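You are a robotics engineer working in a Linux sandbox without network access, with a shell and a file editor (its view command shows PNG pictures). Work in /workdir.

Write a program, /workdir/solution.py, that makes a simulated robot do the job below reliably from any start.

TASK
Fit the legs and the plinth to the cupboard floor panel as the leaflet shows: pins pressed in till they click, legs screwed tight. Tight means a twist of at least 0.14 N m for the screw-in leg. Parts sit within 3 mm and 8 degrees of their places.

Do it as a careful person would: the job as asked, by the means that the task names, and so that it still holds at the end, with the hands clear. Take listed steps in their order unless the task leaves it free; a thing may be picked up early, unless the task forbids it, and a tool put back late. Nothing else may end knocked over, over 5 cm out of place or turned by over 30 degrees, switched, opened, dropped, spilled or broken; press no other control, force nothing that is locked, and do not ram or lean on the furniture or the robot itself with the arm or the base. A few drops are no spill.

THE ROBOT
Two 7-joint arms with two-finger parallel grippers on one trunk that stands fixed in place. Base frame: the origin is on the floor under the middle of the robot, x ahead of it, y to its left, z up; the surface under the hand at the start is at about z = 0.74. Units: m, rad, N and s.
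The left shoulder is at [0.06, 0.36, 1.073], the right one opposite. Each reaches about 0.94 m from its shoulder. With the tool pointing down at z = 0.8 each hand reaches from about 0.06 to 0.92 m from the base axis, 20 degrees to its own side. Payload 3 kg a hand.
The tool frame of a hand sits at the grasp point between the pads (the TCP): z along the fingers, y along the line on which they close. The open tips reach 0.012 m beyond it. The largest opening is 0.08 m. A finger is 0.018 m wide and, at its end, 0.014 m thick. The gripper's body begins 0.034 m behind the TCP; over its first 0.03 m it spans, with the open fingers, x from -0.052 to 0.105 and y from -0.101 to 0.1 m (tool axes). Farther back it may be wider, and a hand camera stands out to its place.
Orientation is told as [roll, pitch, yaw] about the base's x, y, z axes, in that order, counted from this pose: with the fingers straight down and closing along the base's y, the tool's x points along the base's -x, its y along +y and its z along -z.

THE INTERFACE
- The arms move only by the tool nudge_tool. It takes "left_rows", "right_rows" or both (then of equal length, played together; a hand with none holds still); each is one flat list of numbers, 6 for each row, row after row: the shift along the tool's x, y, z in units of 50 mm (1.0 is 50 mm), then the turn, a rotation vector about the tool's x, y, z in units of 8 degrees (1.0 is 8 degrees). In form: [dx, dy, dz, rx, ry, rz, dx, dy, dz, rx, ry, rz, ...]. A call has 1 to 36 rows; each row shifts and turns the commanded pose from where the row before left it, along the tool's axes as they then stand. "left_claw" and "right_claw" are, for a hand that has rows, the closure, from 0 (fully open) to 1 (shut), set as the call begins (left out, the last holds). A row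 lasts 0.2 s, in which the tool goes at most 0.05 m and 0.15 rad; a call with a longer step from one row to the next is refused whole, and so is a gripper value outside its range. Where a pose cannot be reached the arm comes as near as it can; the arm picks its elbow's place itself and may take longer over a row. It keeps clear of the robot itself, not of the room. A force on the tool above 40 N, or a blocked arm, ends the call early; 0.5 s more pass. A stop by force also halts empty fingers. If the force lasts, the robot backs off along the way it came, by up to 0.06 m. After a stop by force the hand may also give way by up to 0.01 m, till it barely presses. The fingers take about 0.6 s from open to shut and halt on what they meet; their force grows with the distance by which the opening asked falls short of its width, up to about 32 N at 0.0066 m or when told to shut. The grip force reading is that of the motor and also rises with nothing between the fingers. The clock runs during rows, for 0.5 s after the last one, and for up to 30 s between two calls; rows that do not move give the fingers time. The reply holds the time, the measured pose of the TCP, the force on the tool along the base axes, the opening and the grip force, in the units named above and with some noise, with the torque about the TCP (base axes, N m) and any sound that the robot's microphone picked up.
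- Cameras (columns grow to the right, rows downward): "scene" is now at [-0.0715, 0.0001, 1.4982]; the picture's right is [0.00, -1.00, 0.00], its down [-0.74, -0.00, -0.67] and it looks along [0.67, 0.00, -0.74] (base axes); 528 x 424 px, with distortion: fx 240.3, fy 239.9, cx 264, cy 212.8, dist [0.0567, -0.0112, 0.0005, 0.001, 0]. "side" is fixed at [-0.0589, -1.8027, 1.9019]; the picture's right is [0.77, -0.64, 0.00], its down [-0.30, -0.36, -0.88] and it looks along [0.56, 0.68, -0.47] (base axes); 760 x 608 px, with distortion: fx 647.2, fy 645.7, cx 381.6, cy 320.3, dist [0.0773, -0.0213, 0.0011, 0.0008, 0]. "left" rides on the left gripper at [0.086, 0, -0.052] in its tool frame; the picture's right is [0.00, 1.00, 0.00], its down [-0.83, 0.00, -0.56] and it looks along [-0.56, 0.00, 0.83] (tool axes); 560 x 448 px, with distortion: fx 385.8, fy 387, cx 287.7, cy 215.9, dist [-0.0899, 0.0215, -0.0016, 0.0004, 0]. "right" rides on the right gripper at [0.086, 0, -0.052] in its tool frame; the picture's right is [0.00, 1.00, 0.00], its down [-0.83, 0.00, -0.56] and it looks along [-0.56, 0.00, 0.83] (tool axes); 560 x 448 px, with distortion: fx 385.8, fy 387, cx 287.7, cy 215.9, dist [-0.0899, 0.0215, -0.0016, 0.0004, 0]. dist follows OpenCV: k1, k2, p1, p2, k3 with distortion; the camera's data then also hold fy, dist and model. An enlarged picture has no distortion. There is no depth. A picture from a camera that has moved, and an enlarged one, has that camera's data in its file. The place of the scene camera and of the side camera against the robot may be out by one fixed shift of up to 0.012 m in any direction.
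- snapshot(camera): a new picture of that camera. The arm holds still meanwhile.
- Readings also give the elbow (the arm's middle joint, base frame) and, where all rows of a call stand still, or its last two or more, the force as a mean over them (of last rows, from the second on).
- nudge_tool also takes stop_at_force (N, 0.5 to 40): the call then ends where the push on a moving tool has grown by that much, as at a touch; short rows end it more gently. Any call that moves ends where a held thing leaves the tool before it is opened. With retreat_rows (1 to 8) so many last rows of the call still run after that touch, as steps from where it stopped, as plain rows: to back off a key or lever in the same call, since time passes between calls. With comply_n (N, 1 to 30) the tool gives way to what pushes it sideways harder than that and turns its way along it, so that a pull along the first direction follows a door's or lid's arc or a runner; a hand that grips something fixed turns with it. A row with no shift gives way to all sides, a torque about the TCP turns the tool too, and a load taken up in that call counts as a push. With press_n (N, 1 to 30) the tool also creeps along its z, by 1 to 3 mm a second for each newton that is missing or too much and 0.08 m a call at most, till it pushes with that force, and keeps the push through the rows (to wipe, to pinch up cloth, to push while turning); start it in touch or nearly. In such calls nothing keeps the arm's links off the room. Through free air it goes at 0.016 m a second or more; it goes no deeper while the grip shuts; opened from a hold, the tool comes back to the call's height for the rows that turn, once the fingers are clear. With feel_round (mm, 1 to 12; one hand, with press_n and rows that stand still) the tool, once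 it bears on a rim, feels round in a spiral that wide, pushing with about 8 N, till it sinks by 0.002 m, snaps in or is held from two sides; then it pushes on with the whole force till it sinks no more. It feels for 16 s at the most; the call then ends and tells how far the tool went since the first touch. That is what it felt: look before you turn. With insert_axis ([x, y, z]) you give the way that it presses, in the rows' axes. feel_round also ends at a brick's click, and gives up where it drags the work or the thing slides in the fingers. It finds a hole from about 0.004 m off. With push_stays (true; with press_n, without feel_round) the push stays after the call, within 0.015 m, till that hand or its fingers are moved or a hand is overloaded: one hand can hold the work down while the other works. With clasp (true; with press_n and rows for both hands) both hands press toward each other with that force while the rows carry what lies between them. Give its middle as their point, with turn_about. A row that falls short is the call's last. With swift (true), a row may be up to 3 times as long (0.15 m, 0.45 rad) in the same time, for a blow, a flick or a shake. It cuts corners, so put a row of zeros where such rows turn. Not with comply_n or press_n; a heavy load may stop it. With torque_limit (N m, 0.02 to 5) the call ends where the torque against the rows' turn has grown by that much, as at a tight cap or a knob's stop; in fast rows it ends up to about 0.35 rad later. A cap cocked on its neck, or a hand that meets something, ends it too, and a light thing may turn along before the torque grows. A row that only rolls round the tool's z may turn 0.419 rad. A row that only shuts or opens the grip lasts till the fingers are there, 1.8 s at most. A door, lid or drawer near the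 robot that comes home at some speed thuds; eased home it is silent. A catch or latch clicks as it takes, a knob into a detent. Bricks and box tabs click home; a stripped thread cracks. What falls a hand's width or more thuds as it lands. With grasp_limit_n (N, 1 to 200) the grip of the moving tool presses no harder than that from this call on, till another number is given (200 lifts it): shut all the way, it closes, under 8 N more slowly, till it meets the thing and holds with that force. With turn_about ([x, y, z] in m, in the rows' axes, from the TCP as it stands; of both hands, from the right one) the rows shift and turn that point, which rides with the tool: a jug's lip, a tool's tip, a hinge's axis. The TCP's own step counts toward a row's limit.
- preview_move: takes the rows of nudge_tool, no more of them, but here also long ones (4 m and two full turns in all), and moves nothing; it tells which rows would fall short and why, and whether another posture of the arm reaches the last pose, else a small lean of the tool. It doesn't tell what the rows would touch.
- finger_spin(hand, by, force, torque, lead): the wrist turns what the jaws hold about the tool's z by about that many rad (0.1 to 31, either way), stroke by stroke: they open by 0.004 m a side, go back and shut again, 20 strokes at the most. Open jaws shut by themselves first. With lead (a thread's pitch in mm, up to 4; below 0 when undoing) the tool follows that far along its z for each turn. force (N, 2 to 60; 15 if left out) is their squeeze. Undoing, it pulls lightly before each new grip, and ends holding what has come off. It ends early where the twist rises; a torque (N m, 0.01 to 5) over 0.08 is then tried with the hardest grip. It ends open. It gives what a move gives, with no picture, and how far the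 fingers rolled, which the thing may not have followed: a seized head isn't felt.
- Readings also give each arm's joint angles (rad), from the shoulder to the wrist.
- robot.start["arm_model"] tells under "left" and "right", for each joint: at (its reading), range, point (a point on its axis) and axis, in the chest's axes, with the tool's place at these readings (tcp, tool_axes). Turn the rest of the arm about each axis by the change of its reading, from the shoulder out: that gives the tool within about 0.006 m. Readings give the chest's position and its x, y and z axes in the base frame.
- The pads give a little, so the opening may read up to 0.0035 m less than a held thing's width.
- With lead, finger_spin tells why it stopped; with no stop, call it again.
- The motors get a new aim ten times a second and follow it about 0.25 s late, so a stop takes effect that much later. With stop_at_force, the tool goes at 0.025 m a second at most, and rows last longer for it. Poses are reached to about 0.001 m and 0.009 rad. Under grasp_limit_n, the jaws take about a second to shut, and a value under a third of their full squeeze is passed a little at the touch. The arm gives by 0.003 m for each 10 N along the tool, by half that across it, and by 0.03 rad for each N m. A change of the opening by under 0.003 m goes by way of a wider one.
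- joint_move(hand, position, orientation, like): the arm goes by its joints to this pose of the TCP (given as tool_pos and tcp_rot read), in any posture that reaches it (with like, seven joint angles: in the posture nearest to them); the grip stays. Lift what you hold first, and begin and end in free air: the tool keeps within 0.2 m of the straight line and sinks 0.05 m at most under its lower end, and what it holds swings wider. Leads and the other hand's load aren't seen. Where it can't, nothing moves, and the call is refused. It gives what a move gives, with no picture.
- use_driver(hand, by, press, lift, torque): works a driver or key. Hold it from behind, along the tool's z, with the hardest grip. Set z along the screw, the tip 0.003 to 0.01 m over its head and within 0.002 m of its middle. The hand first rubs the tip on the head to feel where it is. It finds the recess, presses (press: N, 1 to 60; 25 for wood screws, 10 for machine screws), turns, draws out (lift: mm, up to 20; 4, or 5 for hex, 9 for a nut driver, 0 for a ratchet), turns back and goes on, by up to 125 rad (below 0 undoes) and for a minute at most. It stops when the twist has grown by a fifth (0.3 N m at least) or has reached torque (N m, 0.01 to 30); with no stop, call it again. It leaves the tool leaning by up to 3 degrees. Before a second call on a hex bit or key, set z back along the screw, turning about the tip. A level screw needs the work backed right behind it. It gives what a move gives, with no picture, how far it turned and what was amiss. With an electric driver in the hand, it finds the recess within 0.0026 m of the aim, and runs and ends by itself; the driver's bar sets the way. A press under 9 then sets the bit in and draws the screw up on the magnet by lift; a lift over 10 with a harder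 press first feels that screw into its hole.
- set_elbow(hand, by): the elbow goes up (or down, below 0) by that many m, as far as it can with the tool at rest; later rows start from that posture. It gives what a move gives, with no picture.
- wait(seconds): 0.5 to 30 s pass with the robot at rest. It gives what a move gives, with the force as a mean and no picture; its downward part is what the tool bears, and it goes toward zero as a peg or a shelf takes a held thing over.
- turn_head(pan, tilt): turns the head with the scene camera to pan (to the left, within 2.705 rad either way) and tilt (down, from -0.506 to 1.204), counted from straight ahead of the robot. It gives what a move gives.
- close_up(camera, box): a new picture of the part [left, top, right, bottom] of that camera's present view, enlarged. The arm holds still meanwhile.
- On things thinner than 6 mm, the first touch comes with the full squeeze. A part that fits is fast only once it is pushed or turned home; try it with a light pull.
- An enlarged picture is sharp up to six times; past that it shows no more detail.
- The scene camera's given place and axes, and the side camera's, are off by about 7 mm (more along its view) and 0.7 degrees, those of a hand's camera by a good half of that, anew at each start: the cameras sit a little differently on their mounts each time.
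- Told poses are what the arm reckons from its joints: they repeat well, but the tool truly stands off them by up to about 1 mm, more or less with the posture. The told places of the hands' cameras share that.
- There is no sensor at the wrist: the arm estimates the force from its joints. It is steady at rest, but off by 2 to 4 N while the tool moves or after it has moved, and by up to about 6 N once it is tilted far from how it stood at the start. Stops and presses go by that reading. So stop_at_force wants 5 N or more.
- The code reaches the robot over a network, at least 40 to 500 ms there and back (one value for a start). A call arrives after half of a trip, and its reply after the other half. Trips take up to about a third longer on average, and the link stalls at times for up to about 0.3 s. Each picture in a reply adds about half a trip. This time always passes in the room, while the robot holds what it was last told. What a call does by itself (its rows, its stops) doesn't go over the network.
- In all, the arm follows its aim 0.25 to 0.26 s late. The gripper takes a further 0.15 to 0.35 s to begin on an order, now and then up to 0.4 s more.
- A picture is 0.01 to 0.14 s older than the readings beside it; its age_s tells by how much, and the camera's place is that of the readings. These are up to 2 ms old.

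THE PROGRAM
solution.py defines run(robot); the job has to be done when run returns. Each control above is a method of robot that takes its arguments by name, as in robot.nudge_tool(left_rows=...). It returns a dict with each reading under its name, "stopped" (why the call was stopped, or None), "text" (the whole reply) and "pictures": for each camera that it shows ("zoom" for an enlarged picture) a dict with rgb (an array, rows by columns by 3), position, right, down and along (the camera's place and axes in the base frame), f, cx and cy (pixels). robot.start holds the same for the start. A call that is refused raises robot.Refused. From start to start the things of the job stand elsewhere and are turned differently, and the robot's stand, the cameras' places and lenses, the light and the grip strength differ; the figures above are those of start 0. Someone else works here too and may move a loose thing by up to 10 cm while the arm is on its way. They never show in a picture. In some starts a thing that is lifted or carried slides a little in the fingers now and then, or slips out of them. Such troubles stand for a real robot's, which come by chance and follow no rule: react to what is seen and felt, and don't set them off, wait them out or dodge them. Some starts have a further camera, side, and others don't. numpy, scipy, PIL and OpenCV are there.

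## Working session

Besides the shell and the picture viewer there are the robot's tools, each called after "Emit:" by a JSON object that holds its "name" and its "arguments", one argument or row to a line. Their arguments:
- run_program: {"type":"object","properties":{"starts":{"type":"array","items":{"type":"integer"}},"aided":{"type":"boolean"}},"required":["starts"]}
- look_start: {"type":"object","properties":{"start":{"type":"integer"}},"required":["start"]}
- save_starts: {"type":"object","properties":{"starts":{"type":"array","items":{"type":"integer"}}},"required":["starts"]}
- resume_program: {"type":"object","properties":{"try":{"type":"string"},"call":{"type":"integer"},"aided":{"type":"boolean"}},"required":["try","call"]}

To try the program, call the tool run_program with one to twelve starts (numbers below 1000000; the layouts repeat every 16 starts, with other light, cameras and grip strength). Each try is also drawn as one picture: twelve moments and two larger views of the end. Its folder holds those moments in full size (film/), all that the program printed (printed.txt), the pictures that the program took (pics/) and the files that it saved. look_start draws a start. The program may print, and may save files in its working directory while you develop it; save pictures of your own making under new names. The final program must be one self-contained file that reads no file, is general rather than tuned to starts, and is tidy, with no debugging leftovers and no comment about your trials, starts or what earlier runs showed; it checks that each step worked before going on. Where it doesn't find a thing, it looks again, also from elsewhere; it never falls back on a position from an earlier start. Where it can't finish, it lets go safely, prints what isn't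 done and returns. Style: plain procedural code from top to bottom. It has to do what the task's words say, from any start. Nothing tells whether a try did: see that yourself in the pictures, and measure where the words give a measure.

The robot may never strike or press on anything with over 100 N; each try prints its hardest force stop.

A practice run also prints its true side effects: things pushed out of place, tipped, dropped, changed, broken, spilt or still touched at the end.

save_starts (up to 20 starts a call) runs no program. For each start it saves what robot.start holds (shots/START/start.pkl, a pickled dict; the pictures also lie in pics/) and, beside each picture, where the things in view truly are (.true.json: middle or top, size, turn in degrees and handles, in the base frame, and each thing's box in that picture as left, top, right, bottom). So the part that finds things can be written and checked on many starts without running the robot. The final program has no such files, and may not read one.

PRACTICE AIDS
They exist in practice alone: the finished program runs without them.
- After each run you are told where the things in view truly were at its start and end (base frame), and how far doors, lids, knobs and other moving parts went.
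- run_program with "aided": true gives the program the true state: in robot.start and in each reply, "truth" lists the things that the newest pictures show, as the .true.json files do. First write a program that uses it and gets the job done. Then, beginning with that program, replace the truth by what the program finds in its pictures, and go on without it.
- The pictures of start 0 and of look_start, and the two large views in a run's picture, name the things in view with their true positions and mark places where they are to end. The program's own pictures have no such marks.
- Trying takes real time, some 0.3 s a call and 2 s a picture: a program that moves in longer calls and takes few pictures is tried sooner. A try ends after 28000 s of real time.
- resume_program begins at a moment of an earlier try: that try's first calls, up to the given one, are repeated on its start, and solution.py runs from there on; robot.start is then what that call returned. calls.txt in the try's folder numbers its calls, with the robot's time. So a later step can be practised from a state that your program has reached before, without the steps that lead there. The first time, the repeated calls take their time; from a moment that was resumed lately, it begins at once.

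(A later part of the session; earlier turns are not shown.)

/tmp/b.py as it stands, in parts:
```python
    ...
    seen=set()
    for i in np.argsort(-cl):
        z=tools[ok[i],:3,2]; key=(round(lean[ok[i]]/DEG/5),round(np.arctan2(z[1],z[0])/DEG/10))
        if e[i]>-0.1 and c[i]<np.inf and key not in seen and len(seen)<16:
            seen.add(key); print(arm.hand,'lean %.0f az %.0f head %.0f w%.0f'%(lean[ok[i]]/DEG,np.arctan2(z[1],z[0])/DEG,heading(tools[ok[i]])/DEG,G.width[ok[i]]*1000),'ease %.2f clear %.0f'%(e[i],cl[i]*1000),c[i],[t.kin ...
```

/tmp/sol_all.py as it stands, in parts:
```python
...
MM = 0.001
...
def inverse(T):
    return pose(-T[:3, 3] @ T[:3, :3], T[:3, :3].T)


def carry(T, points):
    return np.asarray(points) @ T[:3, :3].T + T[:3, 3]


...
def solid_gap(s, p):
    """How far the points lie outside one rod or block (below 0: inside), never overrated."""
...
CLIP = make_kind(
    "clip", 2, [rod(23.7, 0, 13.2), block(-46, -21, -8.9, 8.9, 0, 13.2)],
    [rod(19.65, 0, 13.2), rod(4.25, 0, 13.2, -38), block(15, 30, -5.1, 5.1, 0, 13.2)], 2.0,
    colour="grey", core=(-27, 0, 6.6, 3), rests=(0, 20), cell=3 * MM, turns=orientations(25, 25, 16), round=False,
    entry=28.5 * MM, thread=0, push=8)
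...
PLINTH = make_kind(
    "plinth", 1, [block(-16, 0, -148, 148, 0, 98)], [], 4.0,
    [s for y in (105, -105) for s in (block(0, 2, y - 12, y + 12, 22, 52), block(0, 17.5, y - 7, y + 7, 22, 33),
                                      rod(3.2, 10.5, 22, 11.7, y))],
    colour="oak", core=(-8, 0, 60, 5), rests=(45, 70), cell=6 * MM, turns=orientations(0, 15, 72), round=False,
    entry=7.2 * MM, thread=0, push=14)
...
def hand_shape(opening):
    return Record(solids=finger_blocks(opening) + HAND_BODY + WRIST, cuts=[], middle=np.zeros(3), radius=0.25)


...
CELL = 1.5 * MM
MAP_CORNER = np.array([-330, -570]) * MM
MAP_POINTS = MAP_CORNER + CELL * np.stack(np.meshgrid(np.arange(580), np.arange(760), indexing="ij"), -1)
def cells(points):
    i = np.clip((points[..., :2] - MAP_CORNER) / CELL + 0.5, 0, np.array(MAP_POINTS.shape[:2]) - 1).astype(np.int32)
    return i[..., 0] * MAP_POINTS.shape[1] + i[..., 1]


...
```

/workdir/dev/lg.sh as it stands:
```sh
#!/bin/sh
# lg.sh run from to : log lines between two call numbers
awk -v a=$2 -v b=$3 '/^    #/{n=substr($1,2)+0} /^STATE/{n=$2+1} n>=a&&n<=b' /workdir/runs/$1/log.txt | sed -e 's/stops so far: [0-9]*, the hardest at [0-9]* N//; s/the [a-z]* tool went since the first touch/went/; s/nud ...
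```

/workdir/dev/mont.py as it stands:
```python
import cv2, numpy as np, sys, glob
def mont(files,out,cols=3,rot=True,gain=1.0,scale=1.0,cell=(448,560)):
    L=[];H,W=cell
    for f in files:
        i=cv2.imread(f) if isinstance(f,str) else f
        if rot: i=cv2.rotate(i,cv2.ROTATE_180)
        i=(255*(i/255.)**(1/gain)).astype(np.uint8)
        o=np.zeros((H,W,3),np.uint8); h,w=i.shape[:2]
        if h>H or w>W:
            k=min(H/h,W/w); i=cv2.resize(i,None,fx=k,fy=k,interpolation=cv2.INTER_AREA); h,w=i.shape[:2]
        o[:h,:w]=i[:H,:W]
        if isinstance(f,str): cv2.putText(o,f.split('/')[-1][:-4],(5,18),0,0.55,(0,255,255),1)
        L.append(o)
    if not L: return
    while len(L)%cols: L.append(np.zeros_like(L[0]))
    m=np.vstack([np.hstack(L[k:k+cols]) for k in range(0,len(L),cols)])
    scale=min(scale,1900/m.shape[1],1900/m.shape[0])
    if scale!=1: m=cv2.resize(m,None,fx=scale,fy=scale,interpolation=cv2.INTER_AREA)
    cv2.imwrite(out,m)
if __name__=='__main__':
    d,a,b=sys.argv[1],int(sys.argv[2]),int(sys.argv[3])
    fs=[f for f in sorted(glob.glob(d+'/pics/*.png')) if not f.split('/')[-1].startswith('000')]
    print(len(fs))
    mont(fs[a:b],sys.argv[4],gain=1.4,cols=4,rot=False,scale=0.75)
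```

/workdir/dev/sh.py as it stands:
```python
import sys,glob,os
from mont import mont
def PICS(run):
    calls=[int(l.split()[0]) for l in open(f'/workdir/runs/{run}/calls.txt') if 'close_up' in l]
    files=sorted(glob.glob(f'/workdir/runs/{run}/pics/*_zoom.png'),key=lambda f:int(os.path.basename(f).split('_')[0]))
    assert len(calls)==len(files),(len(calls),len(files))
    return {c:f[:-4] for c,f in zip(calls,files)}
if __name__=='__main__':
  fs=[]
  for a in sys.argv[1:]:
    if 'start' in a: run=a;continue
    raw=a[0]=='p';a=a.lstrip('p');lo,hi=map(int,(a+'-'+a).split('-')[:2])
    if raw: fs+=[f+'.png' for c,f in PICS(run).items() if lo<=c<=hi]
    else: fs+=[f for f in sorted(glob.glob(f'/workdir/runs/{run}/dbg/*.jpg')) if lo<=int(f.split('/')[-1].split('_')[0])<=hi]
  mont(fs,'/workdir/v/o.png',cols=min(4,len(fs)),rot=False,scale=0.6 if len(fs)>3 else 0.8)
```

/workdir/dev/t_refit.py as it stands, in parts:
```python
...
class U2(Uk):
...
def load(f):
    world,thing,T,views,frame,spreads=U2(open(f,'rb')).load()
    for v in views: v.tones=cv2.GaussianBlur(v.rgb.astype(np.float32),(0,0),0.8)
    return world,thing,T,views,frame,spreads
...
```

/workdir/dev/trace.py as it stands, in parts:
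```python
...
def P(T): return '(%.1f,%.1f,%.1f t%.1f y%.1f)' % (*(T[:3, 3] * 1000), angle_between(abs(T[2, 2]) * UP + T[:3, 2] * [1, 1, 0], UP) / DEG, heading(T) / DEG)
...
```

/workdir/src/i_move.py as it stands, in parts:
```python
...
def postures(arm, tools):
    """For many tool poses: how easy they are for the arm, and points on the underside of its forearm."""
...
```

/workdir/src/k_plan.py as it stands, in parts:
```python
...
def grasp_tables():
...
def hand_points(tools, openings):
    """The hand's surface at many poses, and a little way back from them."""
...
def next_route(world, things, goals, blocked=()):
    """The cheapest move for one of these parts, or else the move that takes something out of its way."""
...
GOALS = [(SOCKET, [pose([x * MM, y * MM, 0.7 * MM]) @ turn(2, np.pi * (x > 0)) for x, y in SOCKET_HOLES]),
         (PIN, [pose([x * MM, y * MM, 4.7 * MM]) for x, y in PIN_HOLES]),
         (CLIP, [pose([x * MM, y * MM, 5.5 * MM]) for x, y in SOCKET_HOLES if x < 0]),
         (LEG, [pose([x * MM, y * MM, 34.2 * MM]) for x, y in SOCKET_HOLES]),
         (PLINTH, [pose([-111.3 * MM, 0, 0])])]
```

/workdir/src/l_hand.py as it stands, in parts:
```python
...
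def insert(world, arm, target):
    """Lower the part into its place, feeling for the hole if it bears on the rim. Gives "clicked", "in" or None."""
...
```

View /workdir/v/o.png

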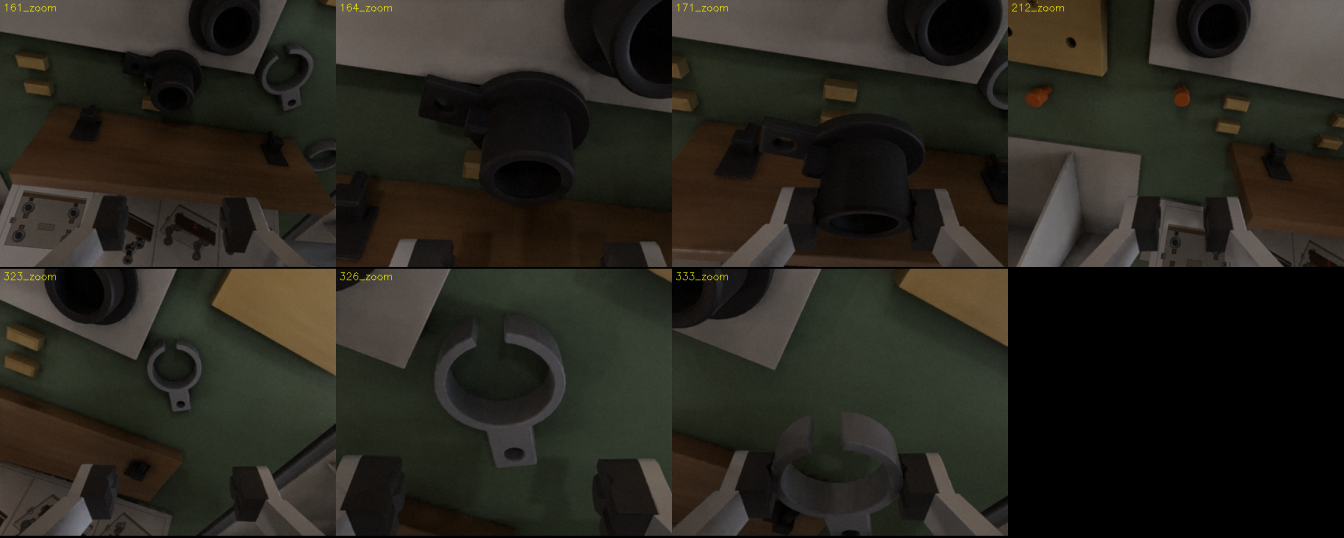

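```bash
cd /workdir/dev; grep ROUTE ../runs/021_start27/log.txt | sed -n 5,10p | cut -c1-170;  ../dev/lg.sh 021_start27 252 266 190 | grep -v "^ refit"; python sh.py 021_start27 p200-202 p229-233 p253-256
```

```text
ROUTE pin (-173.7,-70.7,-1.7 t0.9 y-37.6) left c1.6 tool (-173.7,-70.7,14.3 t0.0 y140.0) mis0 w13   -> (24.5,105.0,4.7 t0.0 y40.0) real 534 cpu 85
ROUTE pin (127.6,-116.3,-1.4 t0.6 y-21.7) left c1.8 tool (127.6,-116.3,14.6 t0.0 y-170.0) mis0 w13   -> (-24.5,105.0,4.7 t0.0 y160.0) real 569 cpu 89
ROUTE pin (152.8,-248.9,-1.7 t1.3 y25.5) right c1.9 tool (152.8,-248.9,14.3 t0.0 y-180.0) mis0 w13   -> (24.5,-105.0,4.7 t0.0 y0.0) real 602 cpu 92
ROUTE pin (-173.2,-137.2,-1.5 t2.0 y12.2) left c2.0 tool (-173.2,-137.2,14.5 t0.0 y110.0) mis0 w13   -> (-24.5,-105.0,4.7 t0.0 y-120.0) real 641 cpu 94
ROUTE clip (206.6,298.1,-17.2 t0.4 y-78.9) left c1.9 tool (206.6,298.1,-3.1 t0.0 y-68.9) mis0 w47   -> (-61.5,105.0,5.5 t0.0 y0.0) real 687 cpu 96
ROUTE clip (98.9,183.6,-17.4 t0.1 y-143.6) left c7.5 tool (98.9,183.6,-3.3 t0.0 y-153.6) mis0 w47   -> (-61.5,-105.0,5.5 t0.0 y0.0) real 731 cpu 97
STATE 251
ROUTE clip (206.6,298.1,-17.2 t0.4 y-78.9) left c1.9 tool (206.6,298.1,-3.1 t0.0 y-68.9) mis0 w47 -> (-61.5,105.0,5.5 t0.0 y0.0) real 687 cpu 96
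#252 636s l rows=36 claw=0.32 (179.1,269.3,89.9 t0.3 y-92.0) F [0.2 1.8 1.8] o54.8 
#253 638s l rows=6 claw=0.32 (196.4,301.4,89.7 t0.3 y-68.5) F [0.7 0.5 0.7] o54.8 
#254 640s l rows=4 claw=0.32 (206.5,298.2,112.5 t0.3 y-68.5) F [0.6 1.1 1. ] o54.8 
#256 645s l rows=6 saf=12 (207.3,298.1,42.1 t0.3 y-69.1) F [0.8 1.8 0.9] o54.8 
#258 647s l rows=2 (207.2,297.8,42.1 t0.3 y-68.7) F [2.1 1.2 1.1] o54.8 
#259 649s l rows=4 saf=9 (207.6,298.2,5.8 t0.3 y-68.7) F [1.1 1.6 1.8] o54.8 
#260 651s l rows=2 saf=9 (207.8,297.7,-2.9 t0.2 y-68.7) F [0.5 1.2 1.6] o54.8 
#261 653s l rows=1 claw=1.0 (207.7,297.6,-2.6 t0.3 y-68.7) F [0.4 1.7 1.3] o46.2 
#262 655s l rows=5 saf=16 (207.2,298.0,29.3 t0.3 y-68.7) F [ 1.3 1.1 -0.2] o46.2 
#263 657s l rows=4 (207.4,297.9,59.3 t0.3 y-68.7) F [1.1 2. 0.5] o46.2 
 grip [-0.2 0.7 14.4] axis [ -0.5 0.1 -100. ]
#265 666s l rows=36 (-38.3,121.7,110.9 t0.6 y33.8) F [0.4 0.2 0.5] o46.2 
#266 668s l rows=6 (-60.8,106.3,78.6 t0.5 y10.3) F [1. 1.5 0.6] o46.2 
 grip [-0. 0.8 14.2] axis [ -0.9 0.3 -100. ]
SEATED True socket [ 0.1 -0.3 0.3 0.3 -0.2 0.5]
 lineup mouth (-61.4,104.7,5.5 t0.0 y0.5) seat (-61.4,104.7,5.5 t0.0 y0.5)
```

View /workdir/v/o.png

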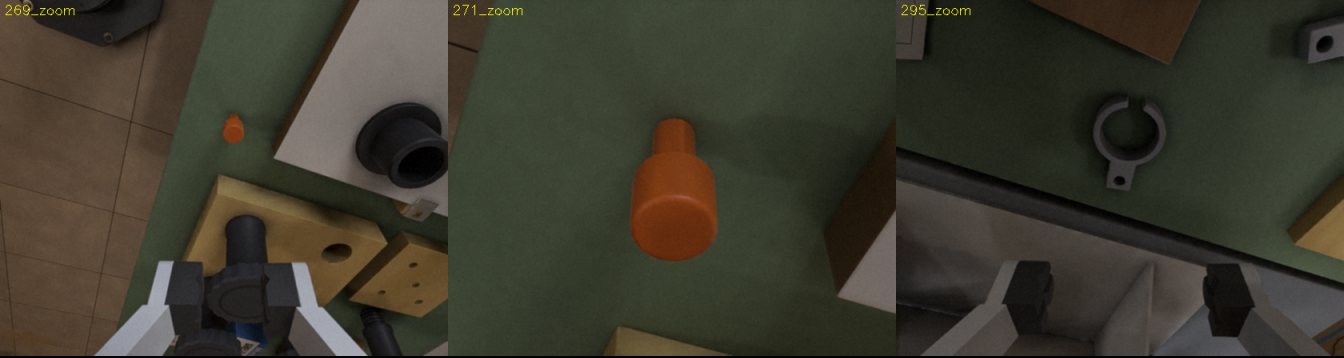

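```bash
cd /workdir/dev; ../dev/lg.sh 021_start30 486 520 170 | grep -v "^ refit"; python sh.py 021_start30 p367 p458 p475-483 p496-503 p518 p534
```

```text
STATE 485
ROUTE leg (178.3,-298.7,-0.0 t79.8 y28.3) right c6.4 tool (168.4,-279.2,5.8 t10.9 y-66.4) mis75 w31 HAND -> (-61.5,105.0,34.2 t0.0 y0.0) real 1182 cpu 135
#486 1227s l rows=22 (-242.2,389.8,290.5 t0.3 y-180.0) F [ 0.3 0.7 -0.5] o69.9 
#487 1232s r rows=20 claw=0.52 (159.7,-277.2,119.0 t10.9 y-66.1) F [ 0.3 -1.3 -0.4] o39.0 
#489 1236s r rows=6 saf=12 (159.2,-279.5,50.1 t10.9 y-67.1) F [ 0.6 -1.3 2.2] o39.0 
#491 1238s r rows=2 (160.4,-281.9,50.9 t10.2 y-66.6) F [-1.4 -2.5 1.9] o39.0 
#492 1239s r rows=2 (160.3,-281.8,50.8 t10.2 y-66.6) F [-1.7 -2. 1.5] o39.0 
#493 1240s r rows=2 (160.6,-281.0,50.5 t9.7 y-66.6) F [-0.4 -1. 1.9] o39.0 
#494 1242s r rows=4 saf=9 (166.4,-280.4,13.4 t9.7 y-66.6) F [-0.4 -0.5 2.1] o39.0 
#495 1243s r rows=2 saf=9 (168.1,-279.6,6.4 t9.7 y-66.6) F [-1.3 0.9 2.3] o39.0 
#496 1244s r rows=1 claw=1.0 (168.1,-279.7,6.0 t10.0 y-66.6) F [-1.7 -0.1 3. ] o33.0 
#497 1246s r rows=5 saf=16 (162.7,-280.7,37.5 t10.0 y-66.6) F [-1.1 -0.9 1.2] o33.0 
#498 1248s r rows=4 (162.9,-281.1,67.5 t10.0 y-66.6) F [-1.9 -0.7 0.4] o33.0 
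 grip [21.2 0.1 6.2] axis [-97.5 -0.7 -22.2]
#500 1251s r rows=14 (-29.5,19.3,142.0 t16.7 y-89.4) F [ 0.7 -0.6 1.3] o33.0 
 grip [21.1 0.1 6.1] axis [-97.8 -0.9 -20.8]
#502 1257s l rows=22 claw=0.14 (-29.1,142.2,207.4 t61.4 y110.4) F [-0.4 -1.2 0.3] o68.9 
#503 1258s l rows=4 (-29.3,124.3,197.9 t61.4 y110.4) F [-1.2 -0.9 0.5] o68.9 
#505 1260s l rows=4 (-28.5,96.3,181.7 t59.8 y109.0) F [-0.3 -1.3 -0.7] o68.9 
#507 1261s r rows=1 (-29.6,19.1,142.1 t16.7 y-89.4) F [-2.3 -4.8 -0.6] o33.0 
#508 1262s l rows=2 (-28.4,96.3,181.8 t59.7 y109.6) F [ 0. -0.3 0.7] o68.9 
#509 1264s l rows=4 saf=9 (-28.3,64.6,163.7 t59.7 y109.6) F [ 1.4 -0.4 1.3] o68.9 
#510 1266s l rows=2 saf=9 (-28.4,58.2,159.7 t59.7 y109.6) F [-0.2 -1.7 0.1] o68.9 
#511 1267s l rows=1 claw=1.0 (-28.6,57.8,159.4 t59.5 y109.3) F [-3.5 -2.4 0.9] o54.9 
#512 1269s r rows=2 claw=0.4 (-29.6,19.5,141.9 t16.7 y-89.6) F [-1.6 -2.7 0.8] o47.8 
#513 1270s r rows=6 (-29.7,6.4,184.9 t16.7 y-89.6) F [-0.6 -0.1 0.8] o47.8 
#514 1272s r rows=4 (-30.1,-9.5,237.7 t16.7 y-89.6) F [-1.7 -0.2 1.9] o47.8 
#515 1276s r rows=18 (-243.4,-448.2,291.3 t0.2 y179.9) F [-2.4 -1.3 0. ] o47.8 
 grip [-0.2 1.3 63.3] axis [ 0.8 -0.2 -100. ]
#517 1282s l rows=22 (-61.3,104.3,159.3 t0.3 y-179.8) F [ 0. 0. -0.6] o54.9 
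 grip [-0.3 1.3 63.4] axis [ 0.4 -0. -100. ]
SEATED True socket [-0.2 0.2 0.4 -0.1 -0.2 -0.2]
 lineup mouth (-61.7,105.2,34.2 t0.0 y-0.2) seat (-61.7,105.2,34.2 t0.0 y-0.2)
#520 1284s l rows=4 (-61.1,104.4,124.0 t0.4 y179.8) F [ 0.6 -0.8 0.3] o54.9 
```

View /workdir/v/o.png

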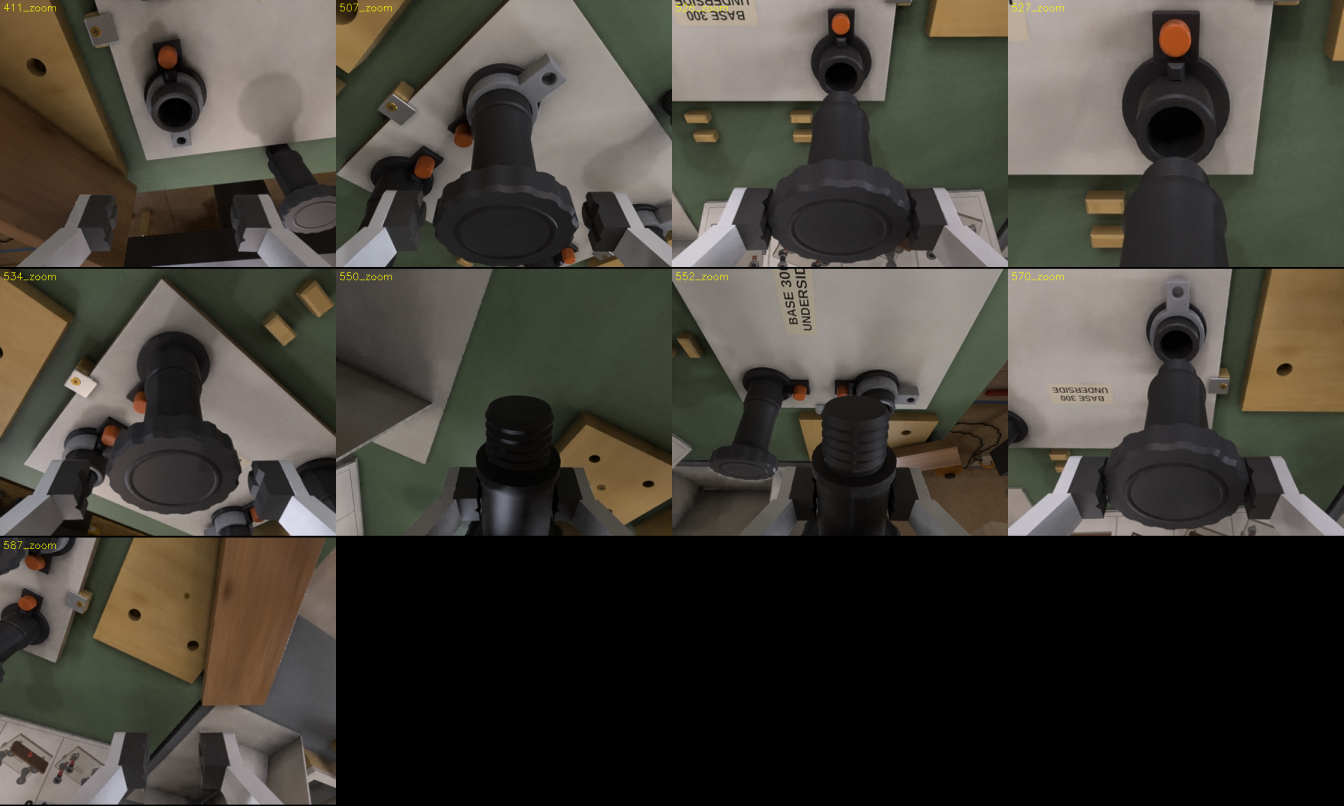

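```bash
cd /workdir/dev; ../dev/lg.sh 021_start30 364 393 130 | grep -E "^#|UNW|ROUTE"; ../dev/lg.sh 021_start30 461 485 330 | grep -E "^#|UNW|ROUTE"
```

```text
#364 763s l rows=6 (-62.0,105.8,65.0 t0.3 y-9.6) F [ 0.5 -0.5 -0.8] o54.1 
#366 765s l rows=4 (-62.5,105.4,125.2 t0.3 y-9.6) F [-0.1 0. 0.8] o54.1 
ROUTE clip (105.9,301.4,-17.2 t0.1 y-11.5) left c3.1 tool (108.2,302.6,-0.9 t15.0 y-151.5) mis14 w47 -> (-61.5,-105.0,5.5 t0.0 y0.
#368 773s l rows=34 claw=0.32 (120.0,307.0,112.2 t15.3 y-151.6) F [-0.2 0. -0.9] o54.1 
#370 777s l rows=6 saf=12 (117.8,308.7,42.5 t14.9 y-151.5) F [0.7 0.5 0.4] o54.1 
#372 778s l rows=2 (118.9,308.4,42.5 t15.0 y-151.6) F [0.6 0.6 0.7] o54.1 
#373 779s l rows=2 (118.7,307.2,42.3 t14.9 y-151.6) F [-0.4 0.9 -1.3] o54.1 
#374 780s l rows=2 (119.1,308.0,42.7 t15.3 y-151.2) F [1.6 0.3 0.3] o54.1 
#375 782s l rows=4 saf=9 (110.2,303.5,7.1 t15.3 y-151.2) F [ 0.7 -1. 0.9] o54.1 
#376 784s l rows=2 saf=9 (108.0,302.7,-0.4 t15.3 y-151.1) F [ 0.4 0.7 -0.3] o54.1 
#377 785s l rows=1 claw=1.0 (107.9,302.6,-0.5 t15.3 y-151.1) F [ 0.7 1. -0.3] o46.3 
#378 787s l rows=4 saf=16 (108.6,302.0,31.8 t15.3 y-151.1) F [ 0. -0.6 0.4] o46.3 
#379 789s l rows=4 (108.3,302.2,61.1 t15.3 y-151.2) F [ 0.7 0.2 -1. ] o46.3 
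#381 793s l rows=18 (-58.4,-103.6,78.8 t15.7 y-140.4) F [ 0.2 -0.4 1.1] o46.3 
#384 796s l rows=4 (-59.7,-103.9,55.2 t15.5 y-140.9) F [-0.2 0.3 -0.9] o46.3 
#385 799s l rows=12 saf=7 (-58.5,-104.0,22.4 t15.5 y-140.9) F [ 0.6 -0.1 -0.3] o46.3 STOP row 12
#386 800s l rows=3 press_n=8 (-59.0,-103.9,22.4 t15.5 y-140.9) F [ 1. -1.9 8. ] o46.3 
#387 801s l rows=1 (-59.7,-103.3,22.5 t15.5 y-140.9) F [ 2.1 -0.4 0.1] o46.3 
#388 803s l rows=2 claw=0.32 (-60.0,-102.9,22.0 t15.5 y-140.9) F [0.9 0.5 0.6] o54.1 
#389 804s l rows=6 (-51.3,-95.2,64.8 t15.5 y-140.9) F [ 0.3 -0.8 1.1] o54.1 
#391 806s l rows=4 (-51.1,-95.9,125.4 t15.5 y-140.9) F [-0.4 -0.6 -0.5] o54.1 
ROUTE leg (91.0,-340.6,3.7 t0.2 y-52.7) right c0.1 tool (91.0,-340.6,65.7 t0.0 y90.0) mis0 w54 -> (61.5,-105.0,34.2 t0.0 y90.0) re
#393 812s l rows=17 (-242.4,389.4,289.7 t0.3 y-179.8) F [ 1. -1.2 0.2] o54.1 
ROUTE leg (-159.8,-0.7,5.3 t0.2 y-90.3) left c0.2 tool (-159.8,-0.7,67.3 t0.0 y-40.0) mis0 w54 -> (61.5,105.0,34.2 t0.0 y-140.0) real 1103 cpu 131
#461 1104s r rows=14 (-242.3,-450.2,291.7 t0.3 y-179.7) F [-0.9 -3.7 -0.3] o69.9 
UNWIND left [ 0.2 -0.9 -0.4 2.8 -0.3 1.2 0.1]
#462 1106s l rows=4 (-242.6,388.9,340.3 t0.2 y-179.8) F [ 0.7 -0.9 0.2] o54.1 
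#463 1108s l joint_ position=[0.58, 0.25, 1.12] orientation=[0, 0, 0] like=[0.12118867547622744, -0.08095140586078456, 0.08478763096078468, 2.0361513266876377, 0.007446490060578528, 1.1861568156353277, 0.2028354505703218] (-11.3,219.2,360.7 t0.4 y-179.8) F [-0.5 -0.3 0.3] o54.1 [ 0.1 -0.1 0.1 2. 0. 1.2 0.2]
#464 1116s l rows=32 claw=0.23 (-160.3,-1.0,182.4 t0.1 y-40.0) F [ 0.5 -0.9 0.3] o61.1 
#466 1120s l rows=6 saf=12 (-158.8,-0.9,112.6 t0.1 y-40.0) F [ 1.4 -0.7 0.3] o61.1 
#468 1121s l rows=2 (-158.0,-0.9,112.5 t0.4 y-40.8) F [ 1. -1.2 0.3] o61.1 
#469 1123s l rows=4 saf=9 (-157.6,-1.1,75.3 t0.4 y-40.8) F [1.8 0.7 0.4] o61.1 
#470 1124s l rows=2 saf=9 (-157.9,-1.0,67.1 t0.4 y-40.8) F [-0.1 -0.8 0.2] o61.1 
#471 1126s l rows=1 claw=1.0 (-157.8,-0.9,67.3 t0.4 y-40.8) F [ 0.5 -0.4 -0.2] o54.9 
#472 1128s l rows=5 saf=16 (-158.0,-0.5,99.4 t0.4 y-40.8) F [ 0.8 -1.1 -1.4] o54.9 
#473 1129s l rows=4 (-157.9,-0.6,129.0 t0.4 y-40.8) F [ 1. -1. -1.1] o54.9 
#475 1137s l rows=34 (61.0,103.7,157.9 t0.4 y179.6) F [-0.1 -1.4 -1.5] o54.9 
#478 1139s l rows=4 (60.1,103.9,123.6 t0.7 y-179.8) F [ 0.8 -0.1 -1.5] o54.9 
#479 1142s l rows=7 saf=7 (60.0,103.5,109.1 t0.6 y-179.8) F [-0.3 -1.3 -1.1] o54.9 STOP row 7
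#480 1143s l rows=3 press_n=6 (59.9,103.7,109.0 t0.6 y-179.8) F [-0.2 -0.2 6.9] o54.9 
#481 1144s l rows=1 (59.9,103.6,109.1 t0.6 y-179.8) F [-0.5 -0.3 0.7] o54.9 
#482 1217s l finger by=31 force=20 torque=0.25 lead=4 (59.8,103.6,103.6 t0.5 y40.1) F [ 0.3 -0.2 0.9] o69.9 fingers rolled: 18.727 | strokes: 8 | stopped: the twist at the wrist rose to the torque asked for [-0.1 0.6 0.4 1.9 -0.4 0.8 -1.9]
#484 1218s l rows=2 claw=0.13 (59.8,103.6,103.6 t0.5 y40.1) F [ 0.9 -0.3 0.3] o69.9 
#485 1220s l rows=6 (58.9,102.8,148.6 t0.5 y40.1) F [ 0.1 -0.7 0.1] o69.9 
```

```bash
cd /workdir/dev; python sh.py 021_start30 p369-383 p392
```

```text
(no output)
```

View /workdir/v/o.png

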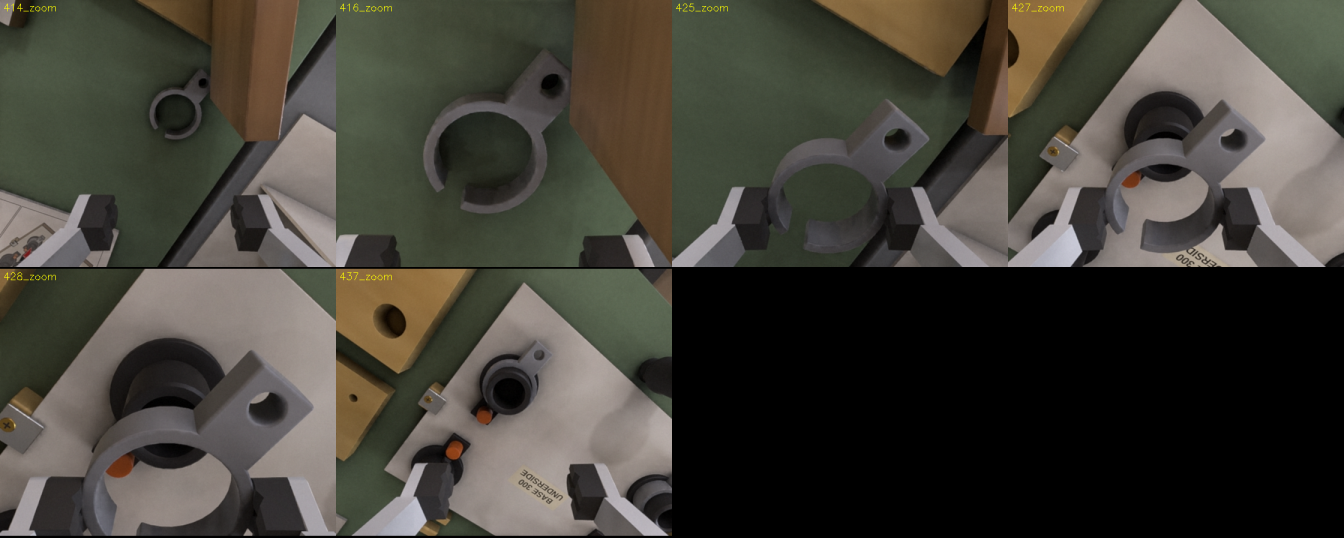

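```bash
cd /workdir/dev && export OMP_NUM_THREADS=1 OPENBLAS_NUM_THREADS=1 && ls ../runs/021_start30/dbg | grep state3; cat > /tmp/a.py <<'E'
import sys; sys.path.insert(0,'/workdir/dev'); sys.argv=sys.argv[:1]
from t_refit import *
w=U2(open('/workdir/runs/021_start30/dbg/state367.pkl','rb')).load();w.grasps=grasp_tables()
r=next_route(w,[t for t in w.things if t.kind is CLIP and not t.fitted],[GOALS[2][1][1]])
G=w.grasps['clip'];T=r.start@G.approach[r.grasp];print(P(T))
pl=[t for t in w.things if t.kind is PLINTH][0];print(P(pl.pose))
sk=carry(inverse(T)@pl.pose,pl.kind.skin)
for s in hand_shape(0.054).solids:
    g=solid_gap(s,sk);print((s.lo*1000).round(),(s.hi*1000).round(),'%.1f'%(g.min()*1000),sk[g.argmin()]*1000)
E
python /tmp/a.py; ../dev/lg.sh 021_start30 368 380 170 | grep refit
```

```text
state316.pkl
state339.pkl
state367.pkl
state392.pkl
(108.2,302.6,-0.9 t15.0 y-151.5)
(-59.0,259.7,-1.0 t0.1 y120.0)
[-9. 27. -7.] [ 9. 41. 12.] 9.3 [18.3 30.   5. ]
[-10.  31. -16.] [10. 47. -7.] 9.4 [19.4 30.   1.2]
[-10.  35. -36.] [ 10.  53. -16.] 10.9 [21.4 30.  -6.4]
[ -9. -41.  -7.] [  9. -27.  12.] 55.8 [64.7 28.8 17.4]
[-10. -47. -16.] [ 10. -31.  -7.] 59.7 [69.6 28.7 14.7]
[-10. -53. -36.] [ 10. -35. -16.] 63.6 [73.4 28.6 15.7]
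[ -24. -104.  -60.] [ 24. 104. -33.] 3.9 [ 27.5  30.  -29.1]
[ -33. -104. -100.] [ 33. 104. -60.] 2.6 [ 35.6  30.  -59.4]
[ -54.  -25. -100.] [  0.  25. -42.] 24.4 [ 24.4  30.  -17.7]
[ 58. -21. -85.] [107.  21. -33.] 6.8 [113.7  27.8 -26.2]
[  28.  -12. -125.] [ 97.  12. -68.] 16.1 [112.3  28.1 -67.2]
[ -50.  -50. -130.] [ 50.  50. -85.] 2.2 [ 42.7  29.9 -85.9]
[ -72.  -72. -260.] [  72.   72. -130.] 40.3 [ 43.8  29.9 -89.7]
 refit clip grade 0.91 (105.9,301.1,-17.2 t0.1 y-11.4) moved [-0.1 -0.2 -0.1 -0. 0. 0. ]
 refit clip grade 0.92 (105.9,301.0,-17.0 t0.1 y-11.4) moved [ 0.1 -0.1 0.3 -0. 0.1 0.1]
 refit clip grade 0.82 (105.9,301.6,44.7 t0.4 y-11.0) moved [ 0.5 0.9 -0. -0. -0.4 -0.4]
 refit clip grade 0.81 (105.8,301.5,44.8 t0.4 y-11.0) moved [ 0.6 0.9 -0.1 -0.1 -0.4 -0.5]
```

```bash
cd /workdir/dev && export OMP_NUM_THREADS=1 OPENBLAS_NUM_THREADS=1 && sed -i 's/if e\[i\]>-0.1 and c\[i\]<np.inf and/if e[i]>-0.2 and (c[i]<np.inf or len(args)>2) and/; s/for i in np.argsort(-cl)/for i in np.argsort(-e)/' /tmp/b.py && cp /tmp/b.py t_far.py && python t_far.py 021_start28/dbg/state364 clip all | tail -n +3; python t_plan.py 12 28; grep CAL ../runs/*_start12/log.txt ../runs/*_start28/log.txt | head -4
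```

```text
left lean 30 az -28 head 152 w18 ease 0.23 clear 94 inf ['plinth'] 0.0 [] [ 0.12  1.29  0.01  0.95  0.41  0.43 -0.7 ]
left lean 45 az -28 head 152 w18 ease 0.19 clear 72 inf ['plinth'] 0.0 [] [ 0.1   1.31  0.13  0.99  0.98  0.19 -1.31]
left lean 45 az -8 head -8 w47 ease 0.07 clear 14 inf ['plinth'] 0.0 [] [ 0.16  1.47 -0.02  0.79  0.03  0.1  -3.14]
left lean 45 az 2 head 2 w47 ease 0.04 clear 6 inf ['plinth'] 0.0 [] [ 0.2   1.48 -0.15  0.76 -0.31  0.15 -2.57]
left lean 45 az -18 head 162 w47 ease 0.04 clear 40 inf ['plinth'] 0.0 [] [ 0.13  1.48  0.1   0.76  0.38  0.15 -0.57]
../runs/021_start28/log.txt:CAL left 0.98 [ -1.2  -0.3 -10.8  -5.2  -4.3  -6.4] (692.2,30.6,758.8 t0.0 y0.0)
../runs/021_start28/log.txt:CAL right 0.97 [-3.8 -0.3  4.4 -8.1  4.   6.6] (691.5,29.5,758.4 t0.1 y0.1)Traceback (most recent call last):
  File "/workdir/dev/t_plan.py", line 14, in <module>
    d=pickle.load(open(glob.glob(f'/workdir/runs/01[12]_start{s}/survey.pkl')[0],'rb'))
                       ~~~~~~~~~~~~~~~~~~~~~~~~~~~~~~~~~~~~~~~~~~~~~~~~~~~~~~^^^
IndexError: list index out of range
grep: ../runs/*_start12/log.txt: No such file or directory
```

```bash
cd /workdir/dev && export OMP_NUM_THREADS=1 OPENBLAS_NUM_THREADS=1 && cat >> t_far.py <<'E'
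if len(args)>2:
    arm=w.arms[args[2]=='right']; e,f=postures(arm,tools[ok])
    for i in np.argsort(-e)[:24]:
        p=hand_points(tools[ok[i:i+1]],G.opening[ok[i:i+1]])[0]; d=room.fixed.take(cells(p))-p[:,2]+1.2*MM; k=d.argmax()
        print(P(tools[ok[i]]),'w%.0f ease %.2f depth %.1f at'%(G.width[ok[i]]*1000,e[i],d[k]*1000),p[k]*1000,'tool',carry(inverse(tools[ok[i]]),p[k])*1000)
    x=MAP_POINTS[:,0,0]
    for y in range(-100,360,50): h=w.ground[:,int((y*MM-MAP_CORNER[1])/CELL)]; print(y,'%.0f'%(x[(h>-17*MM)&(x>0.2)][0]*1000),end='; ')
E
python t_far.py 021_start28/dbg/state364 clip left | tail -n 25; python seen.py 021_start28 247 197 -10 260 0 60
```

```text
(209.7,216.8,0.0 t30.0 y151.9) w18 ease 0.23 depth 8.1 at [103.6 249.7 -24.9] tool [107. -21. -33.]
(210.9,216.2,-2.1 t30.0 y151.9) w18 ease 0.21 depth 10.3 at [104.7 249.1 -27.1] tool [107. -21. -33.]
(212.0,215.6,-4.3 t30.0 y151.9) w18 ease 0.20 depth 12.4 at [105.8 248.5 -29.2] tool [107. -21. -33.]
(210.6,216.3,-5.5 t45.0 y151.9) w18 ease 0.19 depth 41.0 at [113.4 244.4 -57.8] tool [107. -21. -33.]
(209.0,217.2,-3.7 t45.0 y151.9) w18 ease 0.19 depth 39.3 at [111.8 245.3 -56.1] tool [107. -21. -33.]
(207.5,218.0,-2.0 t45.0 y151.9) w18 ease 0.19 depth 37.5 at [110.3 246.1 -54.3] tool [107. -21. -33.]
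(238.3,198.1,-2.0 t45.0 y-8.1) w47 ease 0.07 depth 0.0 at [236.5 170.9 -16.8] tool [-9.  27.2 12. ]
(238.3,198.1,-2.0 t45.0 y171.9) w47 ease 0.07 depth 37.5 at [137.3 191.3 -54.3] tool [107. -21. -33.]
(238.2,196.6,-2.0 t45.0 y1.9) w47 ease 0.04 depth 0.0 at [241.2 169.5 -16.8] tool [-9.  27.2 12. ]
(238.2,196.6,-2.0 t45.0 y-178.1) w47 ease 0.04 depth 37.5 at [139.9 172.3 -54.3] tool [107. -21. -33.]
(238.6,199.6,-2.0 t45.0 y161.9) w47 ease 0.04 depth 37.5 at [138.  210.4 -54.3] tool [107. -21. -33.]
(240.0,197.9,-3.7 t45.0 y-8.1) w47 ease 0.02 depth 1.8 at [238.3 170.6 -18.6] tool [-9.  27.2 12. ]
(240.0,197.9,-3.7 t45.0 y171.9) w47 ease 0.02 depth 39.3 at [139.  191.  -56.1] tool [107. -21. -33.]
(239.9,196.6,-3.7 t45.0 y1.9) w47 ease -0.00 depth 1.8 at [243.  169.5 -18.6] tool [-9.  27.2 12. ]
(239.9,196.6,-3.7 t45.0 y-178.1) w47 ease -0.00 depth 39.3 at [141.7 172.4 -56.1] tool [107. -21. -33.]
(240.3,199.1,-3.7 t45.0 y161.9) w47 ease -0.01 depth 39.3 at [139.7 209.9 -56.1] tool [107. -21. -33.]
(241.8,197.6,-5.5 t45.0 y-8.1) w47 ease -0.03 depth 3.6 at [240.  170.4 -20.4] tool [-9.  27.2 12. ]
(241.8,197.6,-5.5 t45.0 y171.9) w47 ease -0.03 depth 41.0 at [140.8 190.8 -57.8] tool [107. -21. -33.]
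(239.2,201.0,-2.0 t45.0 y151.9) w47 ease -0.04 depth 37.5 at [142.  229.2 -54.3] tool [107. -21. -33.]
(241.7,196.7,-5.5 t45.0 y1.9) w47 ease -0.05 depth 3.6 at [244.7 169.6 -20.4] tool [-9.  27.2 12. ]
(241.7,196.7,-5.5 t45.0 y-178.1) w47 ease -0.05 depth 41.0 at [143.5 172.4 -57.8] tool [107. -21. -33.]
(242.0,198.5,-5.5 t45.0 y161.9) w47 ease -0.06 depth 41.0 at [141.4 209.3 -57.8] tool [107. -21. -33.]
(240.8,200.2,-3.7 t45.0 y151.9) w47 ease -0.09 depth 39.3 at [143.6 228.3 -56.1] tool [107. -21. -33.]
(242.0,198.5,-5.5 t45.0 y-18.1) w47 ease -0.15 depth 3.6 at [235.5 172.  -20.4] tool [-9.  27.2 12. ]
-100 273; -50 366; 0 357; 50 348; 100 339; 150 330; 200 319; 250 310; 300 309; 350 422; 
```

View /workdir/v/o.png

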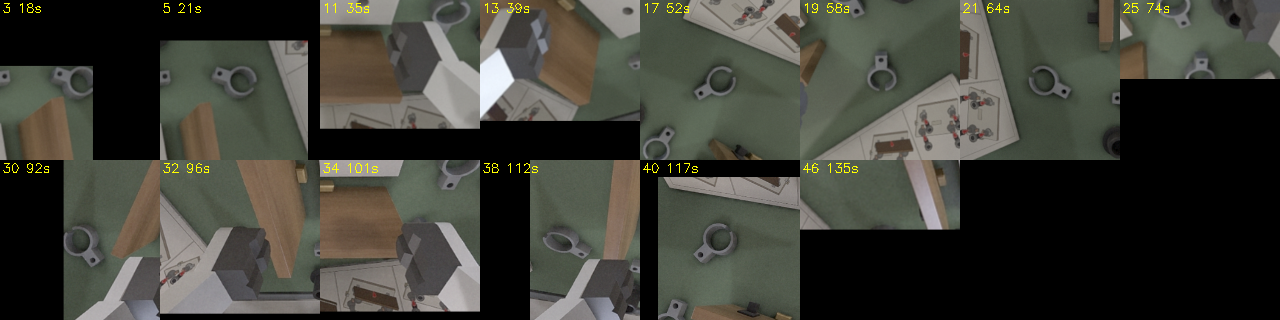

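```bash
cd /workdir; dev/lg.sh 021_start26 217 232 200 | grep -v "^ refit"; dev/lg.sh 021_start26 268 278 200 | grep -v "^ refit"; cd dev; export OMP_NUM_THREADS=1 OPENBLAS_NUM_THREADS=1; ls ../runs | grep -E "01[12]_"|tr '\n' ' '; python t_plan.py 26 28
```

```text
#217 489s r rows=4 saf=16 (104.9,-345.0,46.7 t0.5 y-162.4) F [ 1.3 0.1 -0.5] o12.5 
#218 490s r rows=4 (105.2,-345.0,77.1 t0.5 y-162.4) F [ 2.4 1.7 -0.3] o12.5 
 grip [-0.5 0.4 16.7] axis [ 0.4 -0.2 -100. ]
#220 496s r rows=27 (-23.3,105.3,48.2 t0.7 y-10.3) F [-1.7 0.6 1.5] o12.5 
 grip [-0.3 0.3 16.5] axis [ 0.4 -0.2 -100. ]
SEATED True socket [ 0.5 -0.6 0.5 -0.1 -0.3 -3.1]
 lineup mouth (-24.0,102.4,4.7 t0.0 y146.9) seat (-24.0,104.4,4.7 t0.0 y146.9)
#223 498s r rows=2 (-24.4,103.2,41.8 t0.4 y-13.5) F [-0.9 0.1 0.5] o12.5 
#224 499s r rows=2 (-24.1,103.1,42.2 t0.4 y-13.5) F [-0.5 0.5 0.8] o12.5 
#225 500s r rows=2 (-24.2,103.0,42.2 t0.1 y-12.9) F [-1.8 -0.2 0.9] o12.5 
#226 502s r rows=9 saf=7 (-23.5,104.2,30.3 t0.3 y-13.4) F [ 0.4 -1.7 -2.6] o12.5 STOP row 7
#227 503s r rows=3 press_n=10 (-23.7,104.0,27.2 t0.8 y-13.3) F [1.5 1.9 9.6] o12.5 
 held at (-23.9,103.9,10.7 t0.6 y146.9)
#228 519s r rows=3 press_n=14 feel_round=2.5 (-21.6,103.7,21.4 t0.8 y-12.3) F [0. 0.3 0.8] o12.5 went: [0.0021, -0.0003, -0.0059] | stopped in row 3 (right hand): it sank and bears again, or is held f
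 held at (-22.0,103.7,4.9 t0.8 y147.9)
#229 520s r rows=3 press_n=26 (-22.5,103.7,18.4 t1.4 y-12.1) F [-1.3 0.8 21.3] o13.0 heard: snap 
 held at (-22.7,103.8,1.9 t1.3 y148.1)
#230 521s r rows=1 (-22.6,103.6,18.4 t1.4 y-12.1) F [6.7 6. 2.6] o12.7 
INSERT clicked
#231 522s r rows=2 claw=0.74 (-22.6,103.7,18.4 t1.4 y-12.1) F [ 1.1 -0.5 1.4] o20.8 
#232 524s r rows=6 (-25.3,100.1,61.5 t1.0 y-12.1) F [ 0.2 -0.6 0.1] o20.8 
#268 590s r rows=22 (26.6,-105.1,48.4 t15.3 y-180.0) F [0.6 0.4 0.8] o13.0 
 grip [-2. 0.2 16.1] axis [ 26. 0.4 -96.6]
SEATED True socket [-0.2 0.5 0.3 0.2 -0. 1.2]
 lineup mouth (24.7,-106.3,4.7 t0.0 y91.2) seat (24.7,-105.5,4.7 t0.0 y91.2)
#271 591s r rows=2 (26.5,-106.9,41.4 t15.3 y-178.5) F [-0.4 -1.1 1.3] o13.0 
#272 592s r rows=2 (26.5,-106.6,42.2 t14.8 y-178.1) F [ 2.1 1.1 -0.3] o13.0 
#273 593s r rows=2 (27.3,-106.5,41.9 t14.9 y-178.2) F [0.8 1. 0.2] o13.0 
#274 595s r rows=9 saf=7 (27.3,-105.5,30.5 t14.9 y-178.2) F [ 1.8 0.4 -1.9] o13.0 STOP row 7
#275 596s r rows=3 press_n=10 (27.2,-105.8,27.6 t14.6 y-178.2) F [2.3 1.8 6.1] o13.0 
 held at (25.0,-105.6,11.5 t0.5 y91.2)
#276 609s r rows=3 press_n=14 feel_round=2.5 (28.0,-105.7,21.5 t16.8 y-178.2) F [ 0.2 -1.5 0.7] o13.0 went: [0.0008, 0.0, -0.0062] | heard: snap | stopped in row 3 (right hand): it sank and bears agai
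 held at (25.2,-105.6,5.5 t1.8 y91.3)
INSERT clicked
#277 610s r rows=2 claw=0.74 (28.0,-105.6,21.5 t16.8 y-178.2) F [-0.3 0.2 0.8] o20.8 
#278 612s r rows=6 (40.9,-104.7,64.7 t16.8 y-178.2) F [ 0.8 0.2 -0.6] o20.8 
011_start16 011_start17 011_start18 011_start19 011_start20 011_start21 011_start22 011_start23 012_start24 012_start25 012_start26 012_start27 012_start28 012_start29 012_start30 012_start31 26 53s socket(-176,-30 t1)R c4.2 lean29 mis29 w38; pin(184,-216 t1)R c2.6 lean0 mis0 w13; pin(104,-345 t1)R c2.6 lean0 mis0 w13; leg(56,-169 t1)R c3.8 lean0 mis0 w54 PARK(-160,0,4 t0); pin(-22,-363 t2)R c3.6 lean14 mis14 w13; plinth(154,0 t0)L c7.6 lean19 mis19 w16 PARK(-59,259,-1 t0); pin(255,-68 t1)R c11.9 lean45 mis44 w13 PARK(80,-40,16 t0); leg(-41,-217 t0)R c3.5 lean0 mis0 w54 PARK(-100,-299,30 t0); clip(113,287 t0)L c5.1 lean0 mis0 w17 PARK(65,9,0 t0)
28 49s pin(159,-260 t1)R c3.3 lean15 mis14 w13; leg(-41,-218 t0)R c4.2 lean0 mis0 w54 PARK(80,-239,20 t0); leg(-131,-217 t0)R c6.0 lean0 mis0 w54 PARK(100,-339,4 t0); pin(-98,-175 t93)R c11.6 lean2 mis89 w7 PARK(-160,-140,-9 t93); pin(-160,-140 t93)R c5.9 lean2 mis90 w7 HAND; plinth(154,0 t0)L c21.0 lean21 mis19 w16 PARK(-160,-20,-17 t0); clip(246,196 t1)L c9.2 lean44 mis44 w47 PARK(5,30,0 t0); leg(-131,-304 t1)R c4.1 lean0 mis0 w54 PARK(-99,-239,30 t0)
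```

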